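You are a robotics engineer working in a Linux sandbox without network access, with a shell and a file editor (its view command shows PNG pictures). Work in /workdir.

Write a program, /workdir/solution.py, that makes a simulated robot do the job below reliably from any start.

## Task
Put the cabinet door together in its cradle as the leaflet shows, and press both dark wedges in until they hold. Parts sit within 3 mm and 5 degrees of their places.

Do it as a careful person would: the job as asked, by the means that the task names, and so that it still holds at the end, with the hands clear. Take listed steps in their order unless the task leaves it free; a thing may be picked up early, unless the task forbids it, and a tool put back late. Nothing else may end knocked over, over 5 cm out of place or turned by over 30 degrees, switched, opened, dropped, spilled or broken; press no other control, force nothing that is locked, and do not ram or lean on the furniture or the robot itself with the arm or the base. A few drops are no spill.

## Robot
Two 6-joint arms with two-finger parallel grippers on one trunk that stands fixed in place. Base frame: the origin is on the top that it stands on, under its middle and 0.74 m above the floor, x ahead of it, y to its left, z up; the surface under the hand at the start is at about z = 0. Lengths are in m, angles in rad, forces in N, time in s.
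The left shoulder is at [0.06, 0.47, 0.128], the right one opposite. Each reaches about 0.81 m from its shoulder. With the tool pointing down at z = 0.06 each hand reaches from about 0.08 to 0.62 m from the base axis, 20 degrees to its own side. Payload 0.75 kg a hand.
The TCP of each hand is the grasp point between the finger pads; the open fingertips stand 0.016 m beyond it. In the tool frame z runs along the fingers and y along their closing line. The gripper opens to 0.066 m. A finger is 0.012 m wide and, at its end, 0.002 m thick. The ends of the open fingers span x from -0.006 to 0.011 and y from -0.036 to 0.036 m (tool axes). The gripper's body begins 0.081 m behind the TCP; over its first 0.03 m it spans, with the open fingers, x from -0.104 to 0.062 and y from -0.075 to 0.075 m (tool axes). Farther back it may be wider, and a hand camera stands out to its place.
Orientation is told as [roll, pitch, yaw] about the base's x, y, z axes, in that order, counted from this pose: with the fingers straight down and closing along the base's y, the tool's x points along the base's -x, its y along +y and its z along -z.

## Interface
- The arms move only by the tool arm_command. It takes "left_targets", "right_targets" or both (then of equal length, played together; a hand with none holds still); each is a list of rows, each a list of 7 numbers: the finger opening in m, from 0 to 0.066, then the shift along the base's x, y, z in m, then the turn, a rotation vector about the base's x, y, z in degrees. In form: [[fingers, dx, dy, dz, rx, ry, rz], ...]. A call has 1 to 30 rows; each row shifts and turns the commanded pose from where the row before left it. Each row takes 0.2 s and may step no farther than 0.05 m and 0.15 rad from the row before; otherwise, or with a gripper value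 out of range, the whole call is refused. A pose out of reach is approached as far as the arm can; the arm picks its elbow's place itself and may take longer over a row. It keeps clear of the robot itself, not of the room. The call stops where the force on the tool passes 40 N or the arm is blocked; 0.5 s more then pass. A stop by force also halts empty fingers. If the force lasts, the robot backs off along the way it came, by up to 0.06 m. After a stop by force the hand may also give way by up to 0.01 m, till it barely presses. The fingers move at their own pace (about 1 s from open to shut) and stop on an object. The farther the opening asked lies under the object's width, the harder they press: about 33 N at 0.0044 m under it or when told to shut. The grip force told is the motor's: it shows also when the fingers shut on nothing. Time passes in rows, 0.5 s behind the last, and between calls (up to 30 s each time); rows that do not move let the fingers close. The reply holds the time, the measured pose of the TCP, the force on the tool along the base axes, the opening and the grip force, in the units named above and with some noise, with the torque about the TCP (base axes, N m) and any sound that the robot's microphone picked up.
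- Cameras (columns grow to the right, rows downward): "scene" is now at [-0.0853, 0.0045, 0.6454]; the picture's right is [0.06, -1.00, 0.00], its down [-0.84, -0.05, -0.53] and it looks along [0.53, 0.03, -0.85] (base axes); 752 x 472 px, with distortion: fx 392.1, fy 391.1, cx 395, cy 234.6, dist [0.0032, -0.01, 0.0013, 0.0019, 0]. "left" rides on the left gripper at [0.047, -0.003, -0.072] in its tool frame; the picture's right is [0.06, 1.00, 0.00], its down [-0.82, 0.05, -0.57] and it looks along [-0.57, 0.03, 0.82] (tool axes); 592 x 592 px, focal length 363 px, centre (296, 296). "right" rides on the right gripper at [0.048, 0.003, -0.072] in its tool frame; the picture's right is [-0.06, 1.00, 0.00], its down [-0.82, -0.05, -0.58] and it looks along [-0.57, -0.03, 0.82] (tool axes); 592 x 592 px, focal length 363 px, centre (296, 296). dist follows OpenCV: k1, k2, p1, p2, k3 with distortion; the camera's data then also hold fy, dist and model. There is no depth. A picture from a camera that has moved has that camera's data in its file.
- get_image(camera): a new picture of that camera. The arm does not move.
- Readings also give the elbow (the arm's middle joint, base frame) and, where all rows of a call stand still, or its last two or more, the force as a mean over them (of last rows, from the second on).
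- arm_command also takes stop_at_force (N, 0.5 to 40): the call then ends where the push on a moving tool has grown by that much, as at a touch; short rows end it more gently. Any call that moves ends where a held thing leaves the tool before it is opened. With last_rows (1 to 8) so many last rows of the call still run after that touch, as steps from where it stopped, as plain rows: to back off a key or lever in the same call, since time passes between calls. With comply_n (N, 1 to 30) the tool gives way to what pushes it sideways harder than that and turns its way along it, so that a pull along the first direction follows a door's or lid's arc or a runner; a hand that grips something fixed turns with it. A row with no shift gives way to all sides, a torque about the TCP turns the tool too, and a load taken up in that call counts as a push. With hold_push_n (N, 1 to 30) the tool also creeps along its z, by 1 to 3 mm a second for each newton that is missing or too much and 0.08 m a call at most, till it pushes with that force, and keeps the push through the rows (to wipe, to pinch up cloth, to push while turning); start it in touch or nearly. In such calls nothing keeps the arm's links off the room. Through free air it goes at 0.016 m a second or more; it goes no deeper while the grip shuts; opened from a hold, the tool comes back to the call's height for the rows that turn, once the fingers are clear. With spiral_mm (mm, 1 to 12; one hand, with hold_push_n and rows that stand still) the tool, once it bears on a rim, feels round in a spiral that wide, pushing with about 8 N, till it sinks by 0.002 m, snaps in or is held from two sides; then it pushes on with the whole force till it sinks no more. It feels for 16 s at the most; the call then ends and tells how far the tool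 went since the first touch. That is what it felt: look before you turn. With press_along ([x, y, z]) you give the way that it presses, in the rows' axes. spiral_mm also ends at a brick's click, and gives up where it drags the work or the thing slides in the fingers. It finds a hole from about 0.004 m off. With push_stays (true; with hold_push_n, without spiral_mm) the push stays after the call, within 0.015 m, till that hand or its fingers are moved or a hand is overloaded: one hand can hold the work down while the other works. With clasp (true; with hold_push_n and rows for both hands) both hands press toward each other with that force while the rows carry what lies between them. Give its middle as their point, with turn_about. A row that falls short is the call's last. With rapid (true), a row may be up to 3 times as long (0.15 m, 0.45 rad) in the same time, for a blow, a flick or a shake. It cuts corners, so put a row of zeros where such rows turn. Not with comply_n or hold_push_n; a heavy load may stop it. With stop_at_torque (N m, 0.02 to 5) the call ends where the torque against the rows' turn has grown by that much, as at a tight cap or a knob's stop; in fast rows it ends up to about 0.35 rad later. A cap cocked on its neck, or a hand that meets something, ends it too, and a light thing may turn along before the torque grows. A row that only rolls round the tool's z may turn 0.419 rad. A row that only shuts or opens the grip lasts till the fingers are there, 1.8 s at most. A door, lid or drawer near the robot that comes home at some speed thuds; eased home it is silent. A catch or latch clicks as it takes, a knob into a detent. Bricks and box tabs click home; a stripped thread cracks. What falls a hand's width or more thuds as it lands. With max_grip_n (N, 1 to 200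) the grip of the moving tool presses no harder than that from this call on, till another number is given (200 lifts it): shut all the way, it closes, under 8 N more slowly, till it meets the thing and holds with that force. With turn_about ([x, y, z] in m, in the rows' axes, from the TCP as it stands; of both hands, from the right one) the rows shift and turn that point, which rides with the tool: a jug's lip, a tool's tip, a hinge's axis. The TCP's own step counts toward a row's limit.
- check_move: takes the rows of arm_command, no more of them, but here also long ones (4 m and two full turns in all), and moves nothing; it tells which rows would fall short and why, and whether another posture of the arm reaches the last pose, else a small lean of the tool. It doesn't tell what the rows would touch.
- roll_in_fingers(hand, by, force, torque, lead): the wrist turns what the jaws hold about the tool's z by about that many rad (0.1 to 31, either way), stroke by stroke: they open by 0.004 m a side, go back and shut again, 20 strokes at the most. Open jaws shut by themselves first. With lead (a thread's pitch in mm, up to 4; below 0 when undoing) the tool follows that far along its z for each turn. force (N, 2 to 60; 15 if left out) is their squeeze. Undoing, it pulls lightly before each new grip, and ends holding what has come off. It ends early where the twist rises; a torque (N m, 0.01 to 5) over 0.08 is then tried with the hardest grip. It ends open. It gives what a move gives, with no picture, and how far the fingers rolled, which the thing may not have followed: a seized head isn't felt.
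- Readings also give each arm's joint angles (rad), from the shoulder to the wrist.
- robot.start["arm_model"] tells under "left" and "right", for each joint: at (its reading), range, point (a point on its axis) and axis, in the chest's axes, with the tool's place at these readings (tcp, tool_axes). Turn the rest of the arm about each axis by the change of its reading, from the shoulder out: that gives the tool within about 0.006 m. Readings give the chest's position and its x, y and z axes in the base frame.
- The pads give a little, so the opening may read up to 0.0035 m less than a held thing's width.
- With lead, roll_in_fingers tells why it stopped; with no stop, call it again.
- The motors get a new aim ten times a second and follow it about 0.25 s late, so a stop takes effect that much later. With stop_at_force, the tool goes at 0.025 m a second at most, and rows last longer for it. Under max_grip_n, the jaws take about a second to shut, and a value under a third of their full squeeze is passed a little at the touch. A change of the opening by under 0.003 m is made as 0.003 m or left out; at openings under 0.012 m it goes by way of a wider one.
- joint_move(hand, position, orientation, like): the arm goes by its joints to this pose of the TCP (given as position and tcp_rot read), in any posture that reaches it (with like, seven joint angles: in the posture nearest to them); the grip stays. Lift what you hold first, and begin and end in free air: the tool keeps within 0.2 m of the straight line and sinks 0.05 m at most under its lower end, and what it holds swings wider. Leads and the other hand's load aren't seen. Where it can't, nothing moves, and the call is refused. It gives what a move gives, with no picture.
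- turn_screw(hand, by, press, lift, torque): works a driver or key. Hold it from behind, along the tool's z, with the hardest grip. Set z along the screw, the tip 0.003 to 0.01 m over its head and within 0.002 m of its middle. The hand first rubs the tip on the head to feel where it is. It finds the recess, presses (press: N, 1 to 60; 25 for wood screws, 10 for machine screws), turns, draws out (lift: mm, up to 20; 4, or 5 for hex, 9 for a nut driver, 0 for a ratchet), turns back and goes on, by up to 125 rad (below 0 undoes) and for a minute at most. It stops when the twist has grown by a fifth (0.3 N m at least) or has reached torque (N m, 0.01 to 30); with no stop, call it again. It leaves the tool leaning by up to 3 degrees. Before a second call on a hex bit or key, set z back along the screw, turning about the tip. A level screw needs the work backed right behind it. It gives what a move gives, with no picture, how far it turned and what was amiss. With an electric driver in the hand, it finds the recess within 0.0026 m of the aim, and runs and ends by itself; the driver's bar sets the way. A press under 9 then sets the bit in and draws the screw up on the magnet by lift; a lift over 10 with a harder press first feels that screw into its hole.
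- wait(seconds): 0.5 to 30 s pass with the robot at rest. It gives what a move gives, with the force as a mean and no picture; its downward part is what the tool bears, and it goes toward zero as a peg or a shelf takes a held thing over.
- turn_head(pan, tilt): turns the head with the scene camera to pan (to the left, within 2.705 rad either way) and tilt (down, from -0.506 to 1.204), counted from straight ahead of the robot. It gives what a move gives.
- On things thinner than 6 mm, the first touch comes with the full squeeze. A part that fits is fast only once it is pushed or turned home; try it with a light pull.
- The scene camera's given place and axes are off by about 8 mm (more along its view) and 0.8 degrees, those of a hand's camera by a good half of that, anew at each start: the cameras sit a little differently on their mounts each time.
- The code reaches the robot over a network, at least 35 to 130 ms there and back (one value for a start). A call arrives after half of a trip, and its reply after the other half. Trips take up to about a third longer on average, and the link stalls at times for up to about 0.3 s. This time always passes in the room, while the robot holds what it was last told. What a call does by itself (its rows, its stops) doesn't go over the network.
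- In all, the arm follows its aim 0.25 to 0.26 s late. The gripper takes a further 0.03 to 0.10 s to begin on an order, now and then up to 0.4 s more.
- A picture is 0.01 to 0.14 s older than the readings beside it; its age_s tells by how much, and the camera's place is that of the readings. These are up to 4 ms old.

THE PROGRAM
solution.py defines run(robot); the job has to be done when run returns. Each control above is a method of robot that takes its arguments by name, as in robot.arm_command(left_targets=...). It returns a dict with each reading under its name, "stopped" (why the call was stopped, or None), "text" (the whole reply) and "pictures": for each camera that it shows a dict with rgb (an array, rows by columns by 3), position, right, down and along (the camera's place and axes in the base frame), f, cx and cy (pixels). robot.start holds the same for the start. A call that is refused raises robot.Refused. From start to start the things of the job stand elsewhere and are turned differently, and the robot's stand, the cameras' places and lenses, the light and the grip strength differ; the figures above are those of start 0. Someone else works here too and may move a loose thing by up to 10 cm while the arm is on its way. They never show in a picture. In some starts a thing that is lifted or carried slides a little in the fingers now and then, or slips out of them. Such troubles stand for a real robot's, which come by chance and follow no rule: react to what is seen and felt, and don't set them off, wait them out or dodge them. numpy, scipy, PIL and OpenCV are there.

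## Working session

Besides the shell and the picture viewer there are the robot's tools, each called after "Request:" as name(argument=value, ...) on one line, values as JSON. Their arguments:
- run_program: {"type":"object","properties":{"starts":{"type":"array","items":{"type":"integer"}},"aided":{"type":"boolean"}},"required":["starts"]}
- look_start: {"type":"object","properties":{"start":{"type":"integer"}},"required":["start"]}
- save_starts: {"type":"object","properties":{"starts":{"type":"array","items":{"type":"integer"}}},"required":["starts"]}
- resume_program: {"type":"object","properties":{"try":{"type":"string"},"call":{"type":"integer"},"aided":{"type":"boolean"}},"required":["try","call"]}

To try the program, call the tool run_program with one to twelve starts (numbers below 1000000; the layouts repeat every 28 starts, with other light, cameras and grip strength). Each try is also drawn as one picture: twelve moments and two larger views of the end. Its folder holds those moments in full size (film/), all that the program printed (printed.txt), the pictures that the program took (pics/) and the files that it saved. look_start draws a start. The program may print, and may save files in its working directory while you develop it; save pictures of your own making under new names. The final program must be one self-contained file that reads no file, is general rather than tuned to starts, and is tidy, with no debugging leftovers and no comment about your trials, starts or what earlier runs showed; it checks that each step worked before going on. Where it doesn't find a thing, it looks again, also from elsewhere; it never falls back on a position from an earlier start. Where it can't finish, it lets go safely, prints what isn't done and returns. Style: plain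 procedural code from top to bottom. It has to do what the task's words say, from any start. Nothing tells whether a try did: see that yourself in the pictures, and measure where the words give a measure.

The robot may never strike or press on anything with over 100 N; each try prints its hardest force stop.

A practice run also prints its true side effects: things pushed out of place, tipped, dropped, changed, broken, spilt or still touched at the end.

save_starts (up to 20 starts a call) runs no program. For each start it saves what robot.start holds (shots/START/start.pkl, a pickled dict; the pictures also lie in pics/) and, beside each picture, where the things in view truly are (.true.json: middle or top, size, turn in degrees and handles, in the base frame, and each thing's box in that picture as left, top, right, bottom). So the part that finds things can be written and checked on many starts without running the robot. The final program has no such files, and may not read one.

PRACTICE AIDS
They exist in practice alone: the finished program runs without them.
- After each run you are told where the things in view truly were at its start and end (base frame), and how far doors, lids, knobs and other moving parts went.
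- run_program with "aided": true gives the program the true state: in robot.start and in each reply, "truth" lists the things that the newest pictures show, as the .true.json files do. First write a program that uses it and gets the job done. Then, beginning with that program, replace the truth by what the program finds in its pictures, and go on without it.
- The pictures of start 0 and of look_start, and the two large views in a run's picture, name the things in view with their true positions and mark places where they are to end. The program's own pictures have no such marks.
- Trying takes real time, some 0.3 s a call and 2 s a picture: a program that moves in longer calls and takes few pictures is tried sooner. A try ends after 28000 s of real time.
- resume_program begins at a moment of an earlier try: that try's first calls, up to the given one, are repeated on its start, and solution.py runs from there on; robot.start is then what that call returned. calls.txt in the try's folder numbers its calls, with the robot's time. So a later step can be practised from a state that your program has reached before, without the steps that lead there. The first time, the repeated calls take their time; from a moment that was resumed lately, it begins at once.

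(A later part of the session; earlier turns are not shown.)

```bash
cd /workdir && cat src/f_move.py
```

```text
# ---------------------------------------------------------------- moving

# A joint starts to move only once its aim leads it by this much, beyond what its load asks for.
FRICTION = np.array([0.0048, 0.0105, 0.0075, 0.003, 0.0025, 0.005])
JERK = np.array([0.001, 0.0015, 0.003, 0.002, 0.002, 0.003])        # how far from its goal it then stops
GIVE = np.array([0.0035, 0.0035, 0.0028, 0.018, 0.012, 0.03])       # radians for each N m


def bodies_of(job, *without):
    """Shapes and poses of the things, but for the named ones."""
    return [(SHAPES[thing["kind"]], thing["pose"]) for name, thing in job["things"].items()
            if name not in without and thing["state"] != "lost"]


def fixtures(job):
    return [name for name, thing in job["things"].items() if thing["state"] == "fixed"]


def tool_of(arm):
    return tool_pose(arm["hand"], arm["joints"], arm["errors"])


def holder_of(job, name):
    return next((arm for arm in job["arms"].values() if arm["held"] == name), None)


def call(job, control, **arguments):
    """Calls the robot and keeps its readings. Raises RuntimeError on a stop or if a held part is gone."""
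    reply = getattr(job["robot"], control)(**arguments)
    job["snaps"] += "snap" in str(reply.get("heard"))
    for hand, arm in job["arms"].items():
        read_arm(arm, reply)
        if reply["stopped"] and (arguments.get("hand") == hand or hand + "_targets" in arguments):
            arm["aim"] = arm["joints"].copy()
    for arm in job["arms"].values():
        if arm["held"]:
            thing = job["things"][arm["held"]]
            thing["pose"] = tool_of(arm) @ arm["grip"]
            if arm["width"] < 0.003:
                arm["held"] = None
                thing.update(state="lost", tumbled=True)
                raise RuntimeError(f"the {thing['kind']} slipped out of the hand")
    if reply["stopped"]:
        raise RuntimeError(f"a move was stopped: {reply['stopped']}")
    return reply


def read_arm(arm, reply):
    """Keeps the joint readings, made finer by the reading of the tool's place."""
    hand = arm["hand"]
    joints = np.delete(reply[hand + "_joint angles"], 2)
    axes, origins = links(hand, joints, NO_ERRORS)
    slopes = joint_slopes(hand, axes, origins, origins[5])[:3]
    miss = reply[hand + "_position"] - origins[5]
    arm["joints"] = joints + slopes.T @ np.linalg.solve(slopes @ slopes.T + 0.01 * np.eye(3), miss)
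    arm["width"] = reply[hand + "_width"]
    arm["force"] = np.array(reply[hand + "_contact_force"])


def send(job, arm, aims):
    """Leads the arm through these joint aims, a row for each."""
    for first in range(0, len(aims), 30):
        rows = []
        for aim in aims[first:first + 30]:
            step = difference(tool_pose(arm["hand"], aim, NO_ERRORS), tool_pose(arm["hand"], arm["aim"], NO_ERRORS))
            parts = 1 + int(max(length(step[:3]) / 0.045, length(step[3:]) / 0.14))
            rows += [[arm["opening"], *(step[:3] / parts).tolist(), *np.degrees(step[3:] / parts).tolist()]] * parts
            arm["aim"] = aim
        for start in range(0, len(rows), 30):
            call(job, "arm_command", **{arm["hand"] + "_targets": rows[start:start + 30]})


def set_fingers(job, arm, opening):
    opening = float(np.clip(opening, 0, OPEN))
    if opening != arm["opening"]:
        arm["opening"] = opening
        send(job, arm, [arm["aim"]])


def sag(arm, joints):
    """The lead that the joints need to bear the arm's own weight."""
    axes, origins = links(arm["hand"], joints, NO_ERRORS)
    lifts = joint_slopes(arm["hand"], axes, origins, origins[5] - 0.1 * axes[5][:, 2])[2]
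    return lifts * [0, 0.038, 0.028, 0.085, 0.07, 0]


def swing(job, arm, goal, splits=0):
    """One straight move in joint space; in halves or by rows if the robot refuses it."""
    start, aim = arm["joints"], goal + sag(arm, goal)
    tool = tool_pose(arm["hand"], aim, NO_ERRORS)
    axes = tool[:3, :3] @ TOOL_DOWN
    angles = np.arctan2([axes[2, 1], -axes[2, 0], axes[1, 0]], [axes[2, 2], length(axes[:2, 0]), axes[0, 0]])
    try:
        before, arm["aim"] = arm["aim"], aim
        call(job, "joint_move", hand=arm["hand"], position=tool[:3, 3].tolist(), orientation=angles.tolist(),
             like=np.insert(aim, 2, 0).tolist())
    except job["robot"].Refused:
        arm["aim"] = before
        if splits < 2:
            swing(job, arm, (start + goal) / 2, splits + 1)
            return swing(job, arm, goal, splits + 1)
        send(job, arm, np.linspace(before, aim, 2 + int(np.abs(aim - before).max() / 0.06))[1:])
    if np.abs(difference(tool, tool_pose(arm["hand"], arm["joints"], NO_ERRORS))).max() > 0.1:
        raise RuntimeError(f"the {arm['hand']} arm did not get to its posture")
    seen = aim - arm["joints"] - FRICTION * np.sign(goal - start) - sag(arm, goal)
    arm["lead"] = sag(arm, goal) + np.clip(0.4 * seen, -0.004, 0.004) * (np.abs(goal - start) > 0.04)


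def obstacles_for(job, arm, *without):
    return bodies_of(job, arm["held"], *without) + arm_bodies(job["arms"][OTHER[arm["hand"]]])


def load_of(job, arm):
    return load_balls(SHAPES[job["things"][arm["held"]]["kind"]], arm["grip"]) if arm["held"] else None


def way_out(arm, joints, room):
    """Postures that begin with these and take the hand straight back or up, out of a tight place."""
    tool = tool_pose(arm["hand"], joints, arm["errors"])
    best, most = joints[None], room(joints)[0]
    least = most - 0.002
    for way in (np.array([0, 0, 1]), -tool[:3, 2]):
        tools = np.array([shift(*way * 0.01 * k) @ tool for k in range(13)])
        path = postures(arm["hand"], tools, arm["errors"])[int(joints[4] < 0)]
        for count in range(2, len(path) + 1):
            if most > ROOM or not (np.abs(path[count - 1] - path[count - 2]) < 0.25).all():
                break
            here = room(path[count - 1])[0]
            if here < least:
                break
            if here > most + 0.002:
                best, most = path[:count], here
    return best


def travel(job, arm, goal):
    """Takes the arm and what it holds to a posture, round everything that is known."""
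    if np.abs(goal - arm["joints"]).max() < 0.04:
        return
    bodies, load = obstacles_for(job, arm), load_of(job, arm)

    def room(joints):
        return room_for(arm, joints, bodies, arm["width"], load, job["floor"])

    leaving, coming = way_out(arm, arm["joints"], room), way_out(arm, goal, room)[::-1]
    path = (route(leaving[-1], coming[0], room, ROOM, job["rng"])
            or route(leaving[-1], coming[0], room, 0.6 * ROOM, job["rng"]))
    if path is None:
        raise RuntimeError(f"no free way for the {arm['hand']} arm")
    lead_along(job, arm, leaving[1:])
    for corner in path:
        for stage in np.linspace(arm["joints"], corner, 2 + int(np.abs(corner - arm["joints"]) @ LEVERS / 1.1))[1:]:
            swing(job, arm, stage)
    if np.abs(arm["joints"] - coming[0]).max() > 0.15:
        raise RuntimeError(f"the {arm['hand']} arm did not get to its posture")
    lead_along(job, arm, coming[1:], free=True)


def park(job, arm):
    travel(job, arm, PARKED)


def lead_along(job, arm, path, free=False):
    """Leads the joints through these postures, making up for their friction and sag. In free air it learns the sag."""
    if not len(path):
        return
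    before = arm["joints"]
    lead = np.clip(arm["aim"] - before, arm["lead"] - FRICTION - 0.005, arm["lead"] + FRICTION + 0.005)
    aims = []
    for joints, step in zip(path, np.diff(np.vstack([before, path]), axis=0)):
        way = np.sign(step) * (np.abs(step) * min(len(path), 3) > 0.001)
        wanted = arm["lead"] + FRICTION * way
        lead = np.where(way * (wanted - lead) > 0, wanted, lead)
        aims.append(joints + lead)
    send(job, arm, aims)
    arm["lead"] = arm["lead"] + sag(arm, path[-1]) - sag(arm, before)
    if free and np.abs(path[-1] - arm["joints"]).max() < 0.012:
        seen = arm["aim"] - arm["joints"] - FRICTION * way
        arm["lead"] = arm["lead"] + 0.35 * (seen - arm["lead"]) * (way * (arm["joints"] - before) > 0.003)


def follow(job, arm, tools, free=False):
    """Leads the tool through these poses, which lie close to one another."""
    path = postures(arm["hand"], np.array(tools), arm["errors"])[int(arm["joints"][4] < 0)]
    if not (np.abs(np.diff(np.vstack([arm["joints"], path]), axis=0)) < 0.4).all():
        raise RuntimeError(f"the {arm['hand']} arm can't follow a straight line here")
    lead_along(job, arm, path, free)


def steer(job, arm, goal, free=False):
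    """Leads the tool along a straight line."""
    start = tool_of(arm)
    change = difference(goal, start)
    count = 1 + int(max(length(change[:3]), 0.2 * length(change[3:])) / 0.01)
    follow(job, arm, [nudged(start, change * k / count) for k in range(1, count + 1)], free)


def edge_toward(job, arm, goal, points, weights, free):
    """A short move with only those joints whose help outweighs their jerk. Gives False if there are none.

    The weights tell how much a miss of the tool's given points counts, along the base's axes.
    """
    tool = tool_of(arm)
    axes, origins = links(arm["hand"], arm["joints"], arm["errors"])
    scale = np.array(weights) / np.sqrt(len(points))
    slopes = [joint_slopes(arm["hand"], axes, origins, point) for point in apply(tool, points)]
    slopes = np.vstack([scale[:, None] * slope[:3] for slope in slopes] + [0.06 * slopes[0][3:]])
    miss = np.r_[(scale * (apply(goal, points) - apply(tool, points))).ravel(), 0.06 * difference(goal, tool)[3:]]
    best, least = None, miss @ miss
    for chosen in (np.arange(1, 64)[:, None] >> np.arange(6) & 1):
        used = slopes * chosen
        step = np.linalg.solve(used.T @ used + 1e-5 * np.eye(6), used.T @ miss)
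        left = ((miss - used @ step) ** 2).sum() + ((used * JERK) ** 2).sum()
        if left < least:
            best, least = step, left
    if best is not None:
        lead_along(job, arm, arm["joints"] + np.outer([0.5, 1], best), free)
    return best is not None


def settle(job, arm, goal, points=(PINCH,), weights=(1, 1, 1), tries=5):
    """Brings the tool's given points as near to their goal as the joints allow. Gives the miss that is left."""
    if length(difference(goal, tool_of(arm)) * [1, 1, 1, 0.2, 0.2, 0.2]) > 0.008:
        steer(job, arm, goal, free=True)
    for _ in range(tries):
        if not edge_toward(job, arm, goal, points, weights, True):
            break
    return np.linalg.norm((apply(goal, points) - apply(tool_of(arm), points)) * weights, axis=1).max()


def press(job, arm, touch, force):
    """Lets the fingertips bear down with this force, straight above or below where this tool pose has them."""
    rise = (apply(tool_of(arm), FINGERTIP) - apply(touch, FINGERTIP))[2]
    joints = postures(arm["hand"], shift(z=rise) @ touch, arm["errors"])[int(arm["joints"][4] < 0)]
    if not (np.abs(joints - arm["joints"]) < 0.1).all():
        raise RuntimeError(f"the {arm['hand']} hand has slid off")
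    axes, origins = links(arm["hand"], joints, arm["errors"])
    torques = -force * joint_slopes(arm["hand"], axes, origins, apply(shift(z=rise) @ touch, FINGERTIP))[2]
    aim = joints + arm["lead"] + GIVE * torques + FRICTION * np.clip(torques / 0.5, -1, 1) * 0.8
    send(job, arm, np.linspace(arm["aim"], aim, 2 + int(np.abs(aim - arm["aim"]).max() / 0.015))[1:])


# ---------------------------------------------------------------- looking

def snap(job, camera):
    """A picture whose camera pose is fitted to the cradle and racks; this also calibrates the camera or arm."""
    view = view_of(job["robot"].get_image(camera=camera)["pictures"][camera])
    view.update(camera=camera, robot=POLE + [body for arm in job["arms"].values() for body in arm_bodies(arm)])
    arm = job["arms"].get(camera)
    jitter = spread_of(0.0004, 0.0012)
    if arm:
        view["pose"], slope = camera_model(arm, arm["joints"])
        doubt, wide = slope @ arm["doubt"] @ slope.T + 2 * jitter, spread_of(0.008, 0.04)
    else:
        view["pose"], doubt = job["scene"] or (view["pose"], spread_of(0.008, 0.015))
        wide = spread_of(0.008, 0.015)
    colour = table_colour(view, bodies_of(job))
    if colour is not None and len(job["table"][camera]) < 7:
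        job["table"][camera].append(colour)
    usual = np.median(job["table"][camera] or job["table"]["scene"], 0)
    view["table"] = usual if colour is None else usual - usual.mean() + colour.mean()
    if not job["things"]:
        return view
    names = fixtures(job)
    fixed, others = [(SHAPES[name], job["things"][name]["pose"]) for name in names], bodies_of(job, *names)
    found = fit_camera(view, fixed, others, view["pose"], doubt, job["rng"])
    for _ in range(3):
        if found["support"] < 0.55 and found["count"] > 60 and (not arm or len(arm["sightings"]) < 6):
            again = fit_camera(view, fixed, others, view["pose"], wide, job["rng"])
            found = again if again["support"] > found["support"] else found
    if found["support"] >= 0.55 and found["count"] > 30:
        view.update(pose=found["pose"], fitted=True)
        if not arm:
            job["scene"] = view["pose"], 2 * jitter
        elif found["count"] > 60:
            trust = np.linalg.inv(np.linalg.inv(found["weight"] / 4 + np.eye(6)) + jitter)
            arm["sightings"].append((arm["joints"], view["pose"], trust))
            calibrate(arm)
    return view


def pictures(job, *cameras):
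    call(job, "wait", seconds=0.5)
    return [snap(job, camera) for camera in cameras]


def singly(job, *cameras):
    """Pictures as groups of one, to be fitted one after another."""
    return [[view] for view in pictures(job, *cameras)]


def viewpoint(job, arm, points, distance, liking, without=(), keep_off=()):
    """The posture from which the hand's camera best shows the points; liking(view, joints) adds to the choice."""
    rng, middle = job["rng"], points.mean(0)
    count = 1500
    rise, heading = rng.uniform(0.15, 1.45, count), rng.uniform(-np.pi, np.pi, count)
    axes = about(2, heading) @ about(1, np.pi / 2 + rise) @ about(2, rng.uniform(-np.pi, np.pi, count))
    cameras = np.tile(np.eye(4), (count, 1, 1))
    cameras[:, :3, 3] = middle - axes[..., 2] * rng.uniform(*distance, (count, 1))
    cameras[:, :3, :3] = axes @ about(0, -rng.uniform(0.0, 0.4, count))
    _, joints, cost = reachable(arm, (cameras @ inverse(arm["mount"]))[:, None])
    joints = joints[:, 0]
    cost = 0.2 * cost + 0.08 * np.abs(joints - arm["joints"]) @ LEVERS
    kept = np.nonzero(cost < np.quantile(np.r_[cost, 9], 0.7))[0][:300]
    if len(kept):
        bodies = obstacles_for(job, arm) + list(keep_off)
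        kept = kept[room_for(arm, joints[kept], bodies, arm["width"], None, job["floor"]) > ROOM + 0.005][:100]
    best, most = None, -np.inf
    for index in kept:
        view = {**arm["lens"], "pose": camera_model(arm, joints[index])[0],
                "robot": POLE + arm_bodies(arm, joints[index])[:2] + arm_bodies(job["arms"][OTHER[arm["hand"]]])}
        shown = showing(view, points, bodies_of(job, *without)).mean()
        worth = shown + liking(view, joints[index]) - cost[index] if shown > 0.2 else -np.inf
        if worth > most:
            best, most = joints[index], worth
    return best


def look_at(job, arm, points, distance, liking, without=(), keep_off=()):
    """Takes the free hand to a good viewpoint and gives its picture in a list, or an empty list."""
    set_fingers(job, arm, OPEN)
    joints = viewpoint(job, arm, points, distance, liking, without, keep_off)
    if joints is None:
        return []
    travel(job, arm, joints)
    return pictures(job, arm["hand"])


def skin_of(thing):
    return apply(thing["pose"], SHAPES[thing["kind"]]["skin"][:40])


def refit(job, name, groups, doubt):
    """Fits a thing to one group of views after another, about where it should be; the last counts most.

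    Gives 1, and keeps the new pose, if some group bears it out; else -1 if one speaks against it; else 0.
    """
    thing = job["things"][name]
    shape, others = SHAPES[thing["kind"]], bodies_of(job, name)
    verdict = 0
    for views in filter(None, groups):
        best = None
        for scale in (1, 3, 3, 6, 10):
            found = fit_body(views, shape, others, thing["pose"], doubt * scale ** 2, job["rng"])
            if scale > 1:
                found = fit_body(views, shape, others, found["pose"], doubt, job["rng"])
                found["support"] -= 5 / (found["count"] + 5)        # a wide search matches a few edges by chance
            if not best or found["support"] + found["worth"] > best["support"] + best["worth"] + 0.02 * scale:
                best = found
            if best["count"] < 8 or (scale > 1 and best["support"] > 0.7):
                break
        if best["support"] > 0.5:
            thing["pose"], verdict = best["pose"], 1
            doubt = np.linalg.inv(np.linalg.inv(doubt) + best["weight"] / 4) + spread_of(0.0012, 0.006)
        elif not verdict and best["support"] < 0.33 and best["count"] > 25:
            verdict = -1
    arm = holder_of(job, name)
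    if arm:
        arm["grip"] = inverse(tool_of(arm)) @ thing["pose"]
    return verdict


def measure_held(job, arm, *groups):
    """Finds how the part lies in the hand. It can slide between the pads and turn about their line.

    Of a wedge, the fingers hide too much from the hand's own camera.
    """
    tool, thing, grip = tool_of(arm), job["things"][arm["held"]], arm["grip"]
    groups = [[view for view in views if (view["camera"], thing["kind"]) != (arm["hand"], "wedge")] for views in groups]
    for angle in (0, 0.5, -0.5, 1, -1, 1.5, -1.5):
        thing["pose"] = tool @ shift(*PINCH) @ turn(y=angle) @ shift(*-PINCH) @ grip
        carry = carried_to(apply(tool, PINCH), thing["pose"][:3, 3])
        doubt = carry @ own_spread(tool, np.array([0.003, 0.0015, 0.003]), np.array([0.015, 0.04, 0.015])) @ carry.T
        if refit(job, arm["held"], groups, doubt) >= (1 if angle else 0):
            return
    arm["grip"], thing["pose"] = grip, tool @ grip
    raise RuntimeError(f"the {thing['kind']} can't be made out in the hand")
```

```bash
cd /workdir && sed -n 1,260p src/h_carry.py
```

```text
# ---------------------------------------------------------------- choosing holds

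HOVER = 0.012           # above the height at which a part begins to enter
HAND_OVER = 1.2         # its cost against that of awkward holds
HOPELESS = 6.0          # the cost of a hold that is hardly worth trying

# Per kind: its leading points; the heights above its seat at which they pass a rim, at which it is checked
# and at which it is let go; how far it is lifted at first; how far from its middle and how hard it is pushed home.
FITS = {"rail": {"tips": [(0, 0, -RAIL_END)], "rims": (0.044, 0.035),
                 "check": 0.0, "release": 0.0, "lift": 0.065, "push": (0, 15)},
        "panel": {"tips": [(0, -0.06, -0.068), (0, 0.06, -0.068)], "rims": (0.173, 0.129, 0.009),
                  "check": 0.02, "release": 0.02, "lift": 0.065, "push": (0.015, 15)},
        "upper stile": {"tips": [(0, -PITCH, -0.0225), (0, PITCH, -0.0225)], "rims": (0.044, 0.035, 0.008),
                        "check": 0.0, "release": 0.0, "lift": 0.065, "push": (0.1, 20)},
        "wedge": {"tips": [(0, 0, -WEDGE_END)], "rims": (0.0305,),
                  "check": 0.018, "release": 0.01, "lift": 0.042, "push": (0, 30)}}
FITS["end rail"] = FITS["middle rail"] = FITS["rail"]


def lift_for(thing):
    return np.array([0, 0, FITS[thing["kind"]]["lift"]])


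def seats_for(job, kind):
    """The poses in the door that are still free for this kind of part."""
    ends = [shift(y=-PITCH, z=RAIL_HEIGHT), turn(z=np.pi) @ shift(y=-PITCH, z=RAIL_HEIGHT)]
    wedge = shift(y=0.1685, z=DOOR_TOP - 0.0065)
    seats = {"rail": ends + [shift(z=RAIL_HEIGHT)], "end rail": ends, "middle rail": [shift(z=RAIL_HEIGHT)],
             "panel": [shift(y=side * PITCH / 2, z=PANEL_HEIGHT) for side in (1, -1)],
             "upper stile": [shift(z=UPPER_HEIGHT)], "wedge": [wedge, turn(z=np.pi) @ wedge]}[kind]
    taken = [thing["seat"][:3, 3] for thing in job["things"].values() if thing["state"] == "placed"]
    return [seat for seat in (job["jig"] @ seat for seat in seats)
            if all(length(seat[:3, 3] - place) > 0.01 for place in taken)]


def cheapest(plans):
    return min(plans, key=lambda plan: plan["cost"], default=None)


def shunned(arm, tools):
    """A cost for tool poses that are like those in which this arm has failed."""
    unlike = [((tools - failed)[:, :3] ** 2).sum(1) @ [2, 2, 2, 1500] for failed in arm["failed"]]
    return 0.8 * np.exp(-np.reshape(unlike, (len(unlike), len(tools)))).sum(0)


def holds(arm, tools, widths, way, bodies):
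    """Those of the tool poses that the arm can come in to and can carry from along way.

    Gives their numbers, their postures (backed off, at the part, half way, at the end of the way) and costs.
    """
    chains = np.stack([tools @ shift(z=-BACK_OFF), tools, shift(*way / 2) @ tools, shift(*way) @ tools], 1)
    index, joints, cost = reachable(arm, chains)
    room = np.full(len(index), ROOM)
    for stage in (1, 0, 2, 3):
        for width in np.unique(widths):
            alive = (room > 0.001) & (widths[index] == width)
            if alive.any():
                room[alive] = np.minimum(room[alive], room_for(arm, joints[alive, stage], bodies, width + 0.01))
    kept = room > 0.001
    return index[kept], joints[kept], (cost + shunned(arm, tools[index]) + 90 * np.maximum(0.008 - room, 0))[kept]


def seat_holds(job, arm, name, seat, tools, widths):
    """Like holds, for putting the part into this seat; the tool poses are given in the seat's frame."""
    fit = FITS[job["things"][name]["kind"]]
    return holds(arm, seat @ shift(z=fit["release"]) @ tools, widths,
                 seat[:3, 2] * (fit["rims"][0] + HOVER - fit["release"]), bodies_of(job, name))


def good_grasps(job, arm, name):
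    """The grasps with which this arm could put the part into a free seat, with their widths and costs."""
    kind = job["things"][name]["kind"]
    tools, widths, costs = GRASPS[kind]
    good = []
    for seat in seats_for(job, kind):
        index, _, cost = seat_holds(job, arm, name, seat, tools, widths)
        good += [(flip @ tools[index], widths[index], costs[index] + cost) for flip in SYMMETRIES[kind]]
    return [np.concatenate(part) for part in zip(*good)]


def some_of(costs, count, rng):
    """Numbers of the cheapest and of some others."""
    order = np.argsort(costs)
    return np.r_[order[:count // 3], rng.permutation(order[count // 3:])[:count - count // 3]].astype(int)


def partners(grasps, tool, width, count, rng):
    """Those of the grasps with which a second hand can take the part from this hold."""
    index = np.nonzero(grasps[0][:, :3, 2] @ tool[:3, 2] < 0.4)[0]
    index = index[some_of(grasps[2][index], count, rng)]
    tools, widths, costs = (part[index] for part in grasps)
    apart = np.zeros(len(index))
    for each in np.unique(widths):
        apart[widths == each] = hands_apart(tools[widths == each], each, tool, width)
    kept = apart > 0.002
    return tools[kept], widths[kept], (costs + 60 * np.maximum(0.012 - apart, 0))[kept]


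def plan_pick(job, name, onward=True, hands=HANDS):
    """The cheapest way to pick the part up, counting the hand-overs on its way into the door, or None."""
    thing, rng = job["things"][name], job["rng"]
    good = {hand: good_grasps(job, arm, name) if onward else GRASPS[thing["kind"]] for hand, arm in job["arms"].items()}
    plans = []
    for hand in hands:
        arm = job["arms"][hand]
        for direct, (tools, widths, costs) in ((True, good[hand]), (False, GRASPS[thing["kind"]])):
            index, joints, cost = holds(arm, thing["pose"] @ tools, widths, lift_for(thing), bodies_of(job, name))
            cost = cost + costs[index] + rng.uniform(0, 0.05, len(index))
            for k in some_of(cost, 3 if direct else 60, rng):
                total = cost[k] + (0 if direct else HAND_OVER)
                if total > min((plan["cost"] for plan in plans), default=np.inf):
                    continue
                if not direct:
                    after = partners(good[OTHER[hand]], tools[index[k]], widths[index[k]], 200, rng)[2]
                    total += after.min(initial=3 * HAND_OVER)
                plans.append({"cost": total, "arm": arm, "grasp": tools[index[k]], "width": widths[index[k]],
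                              "joints": joints[k]})
    return cheapest(plans)


def midair(job, arm, count):
    """Poses for the held part out in the open, with the arm's postures there and backed off, and their costs."""
    frames = np.tile(np.eye(4), (count, 1, 1))
    frames[:, :3, :3] = Rotation.from_quat(job["rng"].normal(size=(count, 4))).as_matrix()
    frames[:, :3, 3] = job["rng"].uniform((0.12, -0.15, 0.26), (0.4, 0.15, 0.44), (count, 3))
    tools = frames @ inverse(arm["grip"])
    index, joints, cost = reachable(arm, np.stack([tools, tools @ shift(z=-BACK_OFF)], 1))
    return frames[index], joints, cost + 0.15 * np.abs(joints[:, 0] - arm["joints"]) @ LEVERS


def plan_hand_over(job, giver, grasps):
    """Where the other hand can take the held part with one of these grasps, or None."""
    taker, rng = job["arms"][OTHER[giver["hand"]]], job["rng"]
    tools, widths, costs = partners(grasps, inverse(giver["grip"]), giver["width"], 600, rng)
    if not len(tools):
        return None
    costs = costs + shunned(taker, tools)
    frames, joints, cost = midair(job, giver, 12000)
    grasp = np.argsort(costs)[(rng.random(len(frames)) ** 2 * len(tools)).astype(int)]
    takes = frames @ tools[grasp]
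    index, other_joints, other_cost = reachable(taker, np.stack([takes @ shift(z=-BACK_OFF), takes], 1))
    bodies, load = bodies_of(job, giver["held"]), load_of(job, giver)
    for k in np.argsort(cost[index] + other_cost + costs[grasp[index]])[:150]:
        giving, taking = joints[index[k]], other_joints[k]
        if (room_for(giver, giving, bodies + arm_bodies(taker, taking[1])[3:], OPEN, load).min() > ROOM
                and room_for(taker, taking, bodies + arm_bodies(giver, giving[0])[3:], OPEN).min() > ROOM):
            return {"giving": giving[0], "joints": taking, "grasp": tools[grasp[index[k]]],
                    "width": widths[grasp[index[k]]], "arm": taker}
    return None


# ---------------------------------------------------------------- taking parts

def widest(arm, joints, width, bodies):
    """An opening that leaves room both round a part of this width and to the bodies."""
    openings = np.minimum(width + np.array([0.024, 0.018, 0.014, 0.01]), OPEN)
    rooms = [min(room_for(arm, joints, bodies, opening).min(), (opening - width) / 2) for opening in openings]
    return openings[int(np.argmax(np.round(rooms, 3)))]


def back_off(job, arm):
    steer(job, arm, tool_of(arm) @ shift(z=-BACK_OFF))


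def close_on(job, name, plan):
    """Goes in from the backed-off pose and shuts the fingers on the part; backs off again if that fails."""
    arm, opening = plan["arm"], plan["arm"]["opening"]
    goal = job["things"][name]["pose"] @ plan["grasp"]
    settle(job, arm, goal @ shift(z=-0.03), tries=1)
    for back in (0.02, 0.01, 0):
        steer(job, arm, goal @ shift(z=-back))
        if length(difference(goal @ shift(z=-back), tool_of(arm))[:3]) > 0.006:
            break
    else:
        if settle(job, arm, goal, tries=3) < 0.004:
            set_fingers(job, arm, 0)
            call(job, "wait", seconds=0.5)
            if -0.0045 < arm["width"] - plan["width"] < 0.003 and arm["width"] > 0.003:
                return
            set_fingers(job, arm, opening)
    back_off(job, arm)
    raise RuntimeError(f"the fingers did not get hold of the {job['things'][name]['kind']}")


def check_unmoved(thing, before, grasp, leeway=1):
    change = difference(thing["pose"] @ grasp, before @ grasp) / leeway
    if length(change[:3]) > 0.01 or length(change[3:]) > 0.15:
        raise RuntimeError(f"the {thing['kind']} has shifted")


def pick(job, name, plan):
    arm, thing = plan["arm"], job["things"][name]
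    thing["misses"] += 1
    arm["failed"].append(thing["pose"] @ plan["grasp"])
    set_fingers(job, arm, widest(arm, plan["joints"][:2], plan["width"], bodies_of(job, name)))
    travel(job, arm, plan["joints"][0])
    before = thing["pose"]
    if refit(job, name, singly(job, "scene", arm["hand"]), spread_of(0.002, 0.015)) < 1:
        lose(job, name)
    check_unmoved(thing, before, plan["grasp"])
    close_on(job, name, plan)
    arm.update(held=name, grip=inverse(plan["grasp"]))
    arm["failed"].pop()
    thing.update(state="held", misses=0, tries=0)
    steer(job, arm, shift(*lift_for(thing)) @ tool_of(arm))
    measure_held(job, arm, *singly(job, "scene", arm["hand"]))


def hand_over(job, giver, plan):
    taker, name = plan["arm"], giver["held"]
    park(job, taker)
    travel(job, giver, plan["giving"])
    set_fingers(job, taker, plan["width"] + 0.016)
    planned = job["things"][name]["pose"]
    measure_held(job, giver, *singly(job, giver["hand"], "scene"))
    check_unmoved(job["things"][name], planned, plan["grasp"])
    travel(job, taker, plan["joints"][0])
    measure_held(job, giver, *singly(job, taker["hand"]))
    taker["failed"].append(plan["grasp"])
    close_on(job, name, plan)
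    taker["failed"].pop()
    giver["held"] = None
    taker.update(held=name, grip=inverse(plan["grasp"]))
    set_fingers(job, giver, giver["width"] + 0.012)
    back_off(job, giver)
    measure_held(job, taker, *singly(job, "scene", taker["hand"]))
    park(job, giver)


def door_to_come(job, kind):
    """The parts that will stand in the cradle by the time that this kind of part is wanted."""
    kinds = ("rail", "panel") if kind == "upper stile" else ("rail",)
    return [(SHAPES[each], seat) for each in kinds for seat in seats_for(job, each)]


def room_round(job, name, frames, margin):
    """For each of these poses of a part, its distance from the other things and the door to come, less the margin."""
    thing = job["things"][name]
    rim = load_balls(SHAPES[thing["kind"]], pose())
    bodies = bodies_of(job, name) + door_to_come(job, thing["kind"]) + POLE + list(map(base_of, job["arms"].values()))
    return gaps_to(bodies, placed_balls(frames[:, :3, :3], frames[:, :3, 3], rim), rim[:, 3] + margin)


def prospect(job, name, frame):
    """What it would cost to take the part on to the door from this pose."""
    moved = {**job, "things": {**job["things"], name: {**job["things"][name], "pose": frame}}}
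    plan = plan_pick(moved, name) or plan_scoop(moved, name)
    return min(plan["cost"], HOPELESS) if plan else HOPELESS


def set_down(job, arm):
    """Lays the held part on a free spot of the table, where it can be taken again beside the growing door.

    Where the hold allows no pose in which the part would rest, it is let go as low as can be.
    """
    name, rng, count = arm["held"], job["rng"], 12000
    thing = job["things"][name]
    shape = SHAPES[thing["kind"]]
    rests = np.array([pose()] if thing["kind"] == "upper stile" else
                     [turn(*way * np.pi / 2) for way in np.vstack([np.eye(3)[:2], -np.eye(3)[:2]])])
```

```bash
cd /workdir && sed -n 260,505p src/h_carry.py
```

```text
                     [turn(*way * np.pi / 2) for way in np.vstack([np.eye(3)[:2], -np.eye(3)[:2]])])
    frames = rests[rng.integers(len(rests), size=count)]
    tilted = rng.random(count) < 0.4
    tilts = Rotation.from_rotvec(rng.normal(size=(count, 3)) * 0.4 * tilted[:, None]).as_matrix()
    frames[:, :3, :3] = about(2, rng.uniform(-np.pi, np.pi, count)) @ tilts @ frames[:, :3, :3]
    frames[:, :2, 3] = rng.uniform((0.05, -0.3), (0.55, 0.4), (count, 2))
    drop = rng.choice([0, 0, 0, 0, 0.004, 0.008, 0.014, 0.025], count)
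    frames[:, 2, 3] = drop - (frames[:, 2, :3] @ np.vstack(shape["solids"]).T).min(1)
    room = room_round(job, name, frames, 0.012)
    frames, tilted, drop, room = (part[room > 0] for part in (frames, tilted, drop, room))
    index, joints, cost = holds(arm, frames @ inverse(arm["grip"]), np.full(len(frames), arm["width"] + 0.01),
                                lift_for(thing), bodies_of(job, name) + door_to_come(job, thing["kind"]))
    if not len(index):
        raise RuntimeError(f"there is no free spot for the {thing['kind']}")
    cost = (cost - 30 * room[index] + 0.5 * np.abs(joints[:, 1] - arm["joints"]) @ LEVERS
            + tilted[index] * (8 + 50 * frames[index, 2, 3]) + 700 * drop[index])
    best = min(some_of(cost, 12 if thing["kind"] == "wedge" else 6, rng),
               key=lambda k: 0.5 * cost[k] + prospect(job, name, frames[index[k]]))
    frame, joints, falls = frames[index[best]], joints[best], tilted[index[best]] or drop[index[best]] > 0
    park(job, job["arms"][OTHER[arm["hand"]]])
    travel(job, arm, joints[-1])
    settle(job, arm, shift(z=0.008) @ frame @ inverse(arm["grip"]), tries=1)
    steer(job, arm, shift(z=-0.003) @ frame @ inverse(arm["grip"]))
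    arm["held"] = None
    thing.update(state="loose", pose=frame, moves=thing["moves"] + 1, tumbled=thing["tumbled"] or falls)
    set_fingers(job, arm, widest(arm, joints[:2], arm["width"], bodies_of(job, name)))
    back_off(job, arm)
    if falls or refit(job, name, singly(job, arm["hand"], "scene"), spread_of(0.002, 0.015)) < 1:
        lose(job, name)


# ---------------------------------------------------------------- telling which way round a part is

def read_taper(job, name):
    """Looks closely at a fallen wedge, at one face after another, to tell its head from its tip."""
    thing = job["things"][name]
    guesses = thing["pose"] @ np.array([turn(x=flip) @ turn(z=roll) for flip in (0, np.pi) for roll in (0, np.pi / 2)])
    place, merits, views = thing["pose"][:3, 3], np.zeros(4), []
    for attempt in range(5):
        def facing(view, joints):
            return 2 * abs(unit(view["pose"][:3, 3] - place) @ thing["pose"][:3, attempt % 2])

        for hand in sorted(HANDS, key=lambda hand: length(SHOULDER[hand] - place)):
            park(job, job["arms"][OTHER[hand]])
            seen = look_at(job, job["arms"][hand], skin_of(thing), (0.13, 0.2 + 0.04 * attempt), facing, [name])
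            if seen:
                break
        views += seen
        for k, frame in enumerate(guesses if seen else ()):
            for doubt in (spread_of(0.003, 0.06), spread_of(0.001, 0.03)):
                found = fit_body(seen, SHAPES["wedge"], bodies_of(job, name), frame, doubt, job["rng"])
                frame = found["pose"]
            merits[k] += found["support"] + found["worth"]
        if len(views) > 1 and np.diff(np.sort(merits))[-1] > 0.15:
            break
    thing.update(pose=guesses[merits.argmax()], tumbled=False)
    if refit(job, name, [views], spread_of(0.002, 0.05)) < 1:
        lose(job, name)


def edge_points(kind, side):
    """Rows of points across one edge of a rail or stile: its two rims, and between them where a groove would be."""
    runs = np.linspace(-0.052, 0.052, 21)
    if kind == "upper stile":
        runs = np.sign(runs + 0.001) * (0.025 + 2 * np.abs(runs))
    points = np.array([[(x, side * 0.0225, run) for x in (-0.007, -0.0025, 0, 0.0025, 0.007)] for run in runs])
    return points[..., [0, 2, 1]] if kind == "upper stile" else points


def show_edge(job, arm, points):
    """Turns this edge of the held part to the scene camera, and gives the picture."""
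    frames, joints, cost = midair(job, arm, 12000)
    sights = np.einsum("nij,ni->nj", frames[:, :3, :3], job["scene"][0][:3, 3] - frames[:, :3, 3])
    far = np.linalg.norm(sights, axis=1)
    sights /= far[:, None]
    facing = sights @ unit(points.mean((0, 1)))
    cost = cost + 4 * far + 3 * np.abs(np.abs(sights[:, 0]) - 0.45) + 9 * np.maximum(0.6 - facing, 0)
    best = np.argsort(cost)[:250]
    best = best[room_for(arm, joints[best, 0], obstacles_for(job, arm), arm["width"], load_of(job, arm)) > ROOM]
    if not len(best):
        raise RuntimeError("the part can't be turned to the camera")
    for k in best:
        view = {**job["scene lens"], "pose": job["scene"][0], "robot": arm_bodies(arm, joints[k, 0])}
        shown = showing(view, apply(frames[k], points).reshape(-1, 3), []).reshape(-1, 5).all(1)
        cost[k] += 10 * max(0.55 - shown.mean(), 0)
    travel(job, arm, joints[best[cost[best].argmin()], 0])
    views = pictures(job, "scene")
    measure_held(job, arm, views)
    return views[0]


def groove_contrast(job, name, view, points):
    """How much the middle of this edge differs in brightness from its rims."""
    points = apply(job["things"][name]["pose"], points.reshape(-1, 3))
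    shown = showing(view, points, bodies_of(job, name)).reshape(-1, 5).all(1)
    light = np.log(colours_at(view, project(view, points)[0]).mean(1) + 4).reshape(-1, 5)[shown]
    if len(light) < 5:
        return None
    light = np.median(light - light[:, [0, 4]].mean(1, keepdims=True), 0)
    return np.abs(light[1:4]).max() - abs(light[0])


def read_grooves(job, arm):
    """Finds out which edges of the held part have a groove: that tells the rails apart, and a stile's underside."""
    name = arm["held"]
    thing, grooved = job["things"][name], {}
    for side in (1, -1):
        points = edge_points(thing["kind"], side)
        for _ in range(4):
            contrast = groove_contrast(job, name, show_edge(job, arm, points), points)
            if contrast is not None and not 0.12 < contrast < 0.3:
                grooved[side] = contrast >= 0.3
                break
    stile, both = thing["kind"] == "upper stile", all(grooved.values())
    kind = "upper stile" if stile else "middle rail" if both else "end rail"
    if len(grooved) < 2 or not any(grooved.values()) or (stile and both) or not seats_for(job, kind):
        raise RuntimeError(f"the {thing['kind']}'s grooves can't be made out")
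    if not grooved[-1 if stile else 1]:
        arm["grip"] = arm["grip"] @ (turn(y=np.pi) if stile else turn(z=np.pi))
    thing.update(kind=kind, pose=tool_of(arm) @ arm["grip"], tumbled=False)


# ---------------------------------------------------------------- working with the fingertips

def touches(job, name, spot, way):
    """The ways to set the shut fingertips on this spot of a part, down its z, and to move them along way."""
    tools = spot @ np.array([turn(x=np.pi) @ turn(z=roll) @ turn(y=lean) @ shift(*-FINGERTIP)
                             for roll in np.radians(np.arange(0, 360, 15)) for lean in (0, 0.2, -0.2, 0.4, -0.4)])
    plans = []
    for hand, arm in job["arms"].items():
        index, joints, cost = holds(arm, tools, np.zeros(len(tools)), way, bodies_of(job, name))
        cost = cost + 4 * (1 + tools[index, :3, 2] @ spot[:3, 2]) + length(SHOULDER[hand] - spot[:3, 3])
        plans += [{"cost": cost[k], "arm": arm, "tool": inverse(spot) @ tools[index[k]], "joints": joints[k], "way": way}
                  for k in range(len(index))]
    return plans


def feel_down(job, arm, touch, deepest):
    """Lowers the fingertips in short steps, from just above this tool pose, until they bear on something."""
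    settle(job, arm, shift(z=0.005) @ touch, [FINGERTIP], (1, 1, 0.3))
    for _ in range(12):
        before = apply(tool_of(arm), FINGERTIP)[2]
        sunk = apply(touch, FINGERTIP)[2] - before
        steer(job, arm, shift(z=-sunk - 0.005) @ touch)
        if before - apply(tool_of(arm), FINGERTIP)[2] < 0.001 or sunk > deepest:
            return


def drag(job, name):
    """Draws a lying part along the table with the fingertips, toward more room for the hands."""
    thing = job["things"][name]
    thing["moves"] += 1
    place, shape = thing["pose"][:3, 3], SHAPES[thing["kind"]]
    aside = shape["high"] * (shape["high"] == shape["high"].max()) * job["rng"].uniform(-0.7, 0.7) * (thing["moves"] > 2)
    above = apply(thing["pose"], aside) + [0, 0, 1]
    hull = solid_of([np.vstack(shape["solids"])], WOOD)
    spot = shift(*above - [0, 0, cast([(hull, thing["pose"])], above, np.array([[0, 0, -1.0]]))[0][0]])
    ways = np.array([(far * np.cos(angle), far * np.sin(angle), 0)
                     for angle in np.arange(16) * np.pi / 8 for far in (0.04, 0.09, 0.15)])
    room = np.array([room_round(job, name, np.array([shift(*way * share) @ thing["pose"] for way in ways]),
                                0.02 * (share == 1)) for share in np.linspace(0, 1, 7)])
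    costs = (-60 * room[-1] + 4 * np.linalg.norm((place + ways - job["jig"][:3, 3]) * [1, 0.6, 0], axis=1)
             + job["rng"].uniform(0, 0.3 * thing["moves"], len(ways)))
    free = (room[1:-1].min(0) > np.minimum(room[0], 0.005) - 0.002) & (room[-1] > -0.02) & on_table(place + ways, 0.08)
    plans = []
    for k in np.argsort(costs):
        plan = free[k] and len(plans) < 14 and cheapest(touches(job, name, spot, ways[k]))
        if plan:
            cost = plan["cost"] + 0.5 * costs[k] + prospect(job, name, shift(*ways[k]) @ thing["pose"])
            plans.append({**plan, "cost": cost})
    if not plans:
        raise RuntimeError(f"the {thing['kind']} lies where the fingers can't take it")
    plan = cheapest(plans)
    arm, touch = plan["arm"], spot @ plan["tool"]
    set_fingers(job, arm, 0)
    travel(job, arm, plan["joints"][0])
    try:
        feel_down(job, arm, touch, 0.006)
        steer(job, arm, shift(*plan["way"]) @ shift(z=-0.003) @ tool_of(arm))
    finally:
        thing["pose"] = shift(*plan["way"]) @ thing["pose"]
        steer(job, arm, shift(z=BACK_OFF) @ tool_of(arm))
    park(job, arm)
    thing.update(state="lost", misses=0)


def plan_scoop(job, name):
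    """How to get one finger under the rim of a fallen panel, which is too wide for the jaws; or None."""
    if job["things"][name]["kind"] != "panel":
        return None
    frame = job["things"][name]["pose"]
    up = np.array([np.copysign(1, frame[2, 0]), 0, 0])
    options = []
    for inward, half in (((0, 0, 1), 0.068), ((0, 0, -1), 0.068), ((0, 1, 0), 0.0605), ((0, -1, 0), 0.0605)):
        for roll, pitch, depth, opening in itertools.product(
                (1, -1), np.radians((0, 10, 20, 29, 33)), (0.008, 0.014, 0.025, 0.045), (0.035, OPEN)):
            rim = pose(np.array([np.cross(roll * up, inward), roll * up, inward]).T, -half * np.array(inward))
            grasp = rim @ shift(*[0, 0, depth] - FINGERTIP)
            under = rim @ turn(x=roll * pitch) @ shift(*[0, roll * (opening / 2 - 0.0006), depth] - FINGERTIP)
            outside = shift(*np.multiply(inward, -depth - 0.015)) @ under
            raised = under @ shift(y=roll * max(2 * half * np.sin(pitch) - opening / 2, 0))
            chain = frame @ np.array([shift(*0.035 * up) @ outside, outside, under, raised])
            options.append({"tools": np.array([*chain, shift(z=0.065) @ chain[-1]]), "opening": opening, "grasp": grasp,
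                            "cost": pitch - 40 * depth + 0.5 * abs(inward[1])})
    plans = []
    for arm in job["arms"].values():
        for index, joints, cost in zip(*reachable(arm, np.array([option["tools"] for option in options]))):
            option = options[index]
            room = room_for(arm, joints, bodies_of(job, name), option["opening"], floor=-0.003).min()
            if room > 0.002:
                cost += option["cost"] + shunned(arm, option["tools"][2:3])[0]
                plans.append({**option, "arm": arm, "joints": joints, "cost": cost})
    return cheapest(plans)


def scoop(job, name, plan):
    """Slides the lower finger under the panel's rim, tips the panel up with it and shuts the jaws."""
    arm, thing = plan["arm"], job["things"][name]
    thing["misses"] += 1
    arm["failed"].append(plan["tools"][2])
    set_fingers(job, arm, plan["opening"])
    travel(job, arm, plan["joints"][0])
    before = thing["pose"]
    if refit(job, name, singly(job, "scene", arm["hand"]), spread_of(0.002, 0.015)) < 1:
        lose(job, name)
    check_unmoved(thing, before, plan["grasp"])
    above, outside, under, raised, lifted = thing["pose"] @ inverse(before) @ plan["tools"]
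    if min(apply(outside, FINGERTIP + [0, side * plan["opening"] / 2, 0])[2] for side in (1, -1)) < 0.007:
        feel_down(job, arm, outside, 0.008)
        under, raised = shift(z=tool_of(arm)[2, 3] - outside[2, 3] - 0.001) @ np.array([under, raised])
    else:
        settle(job, arm, outside)
    steer(job, arm, under)
    steer(job, arm, under @ shift(z=0.002))
    steer(job, arm, raised)
    set_fingers(job, arm, 0)
    call(job, "wait", seconds=0.5)
    if arm["width"] < 0.004:
        set_fingers(job, arm, plan["opening"])
        back_off(job, arm)
        lose(job, name)
    arm["failed"].pop()
    arm.update(held=name, grip=inverse(plan["grasp"]))
    thing.update(state="held", misses=0, tries=0)
    steer(job, arm, lifted)
    measure_held(job, arm, *singly(job, arm["hand"], "scene"))
```

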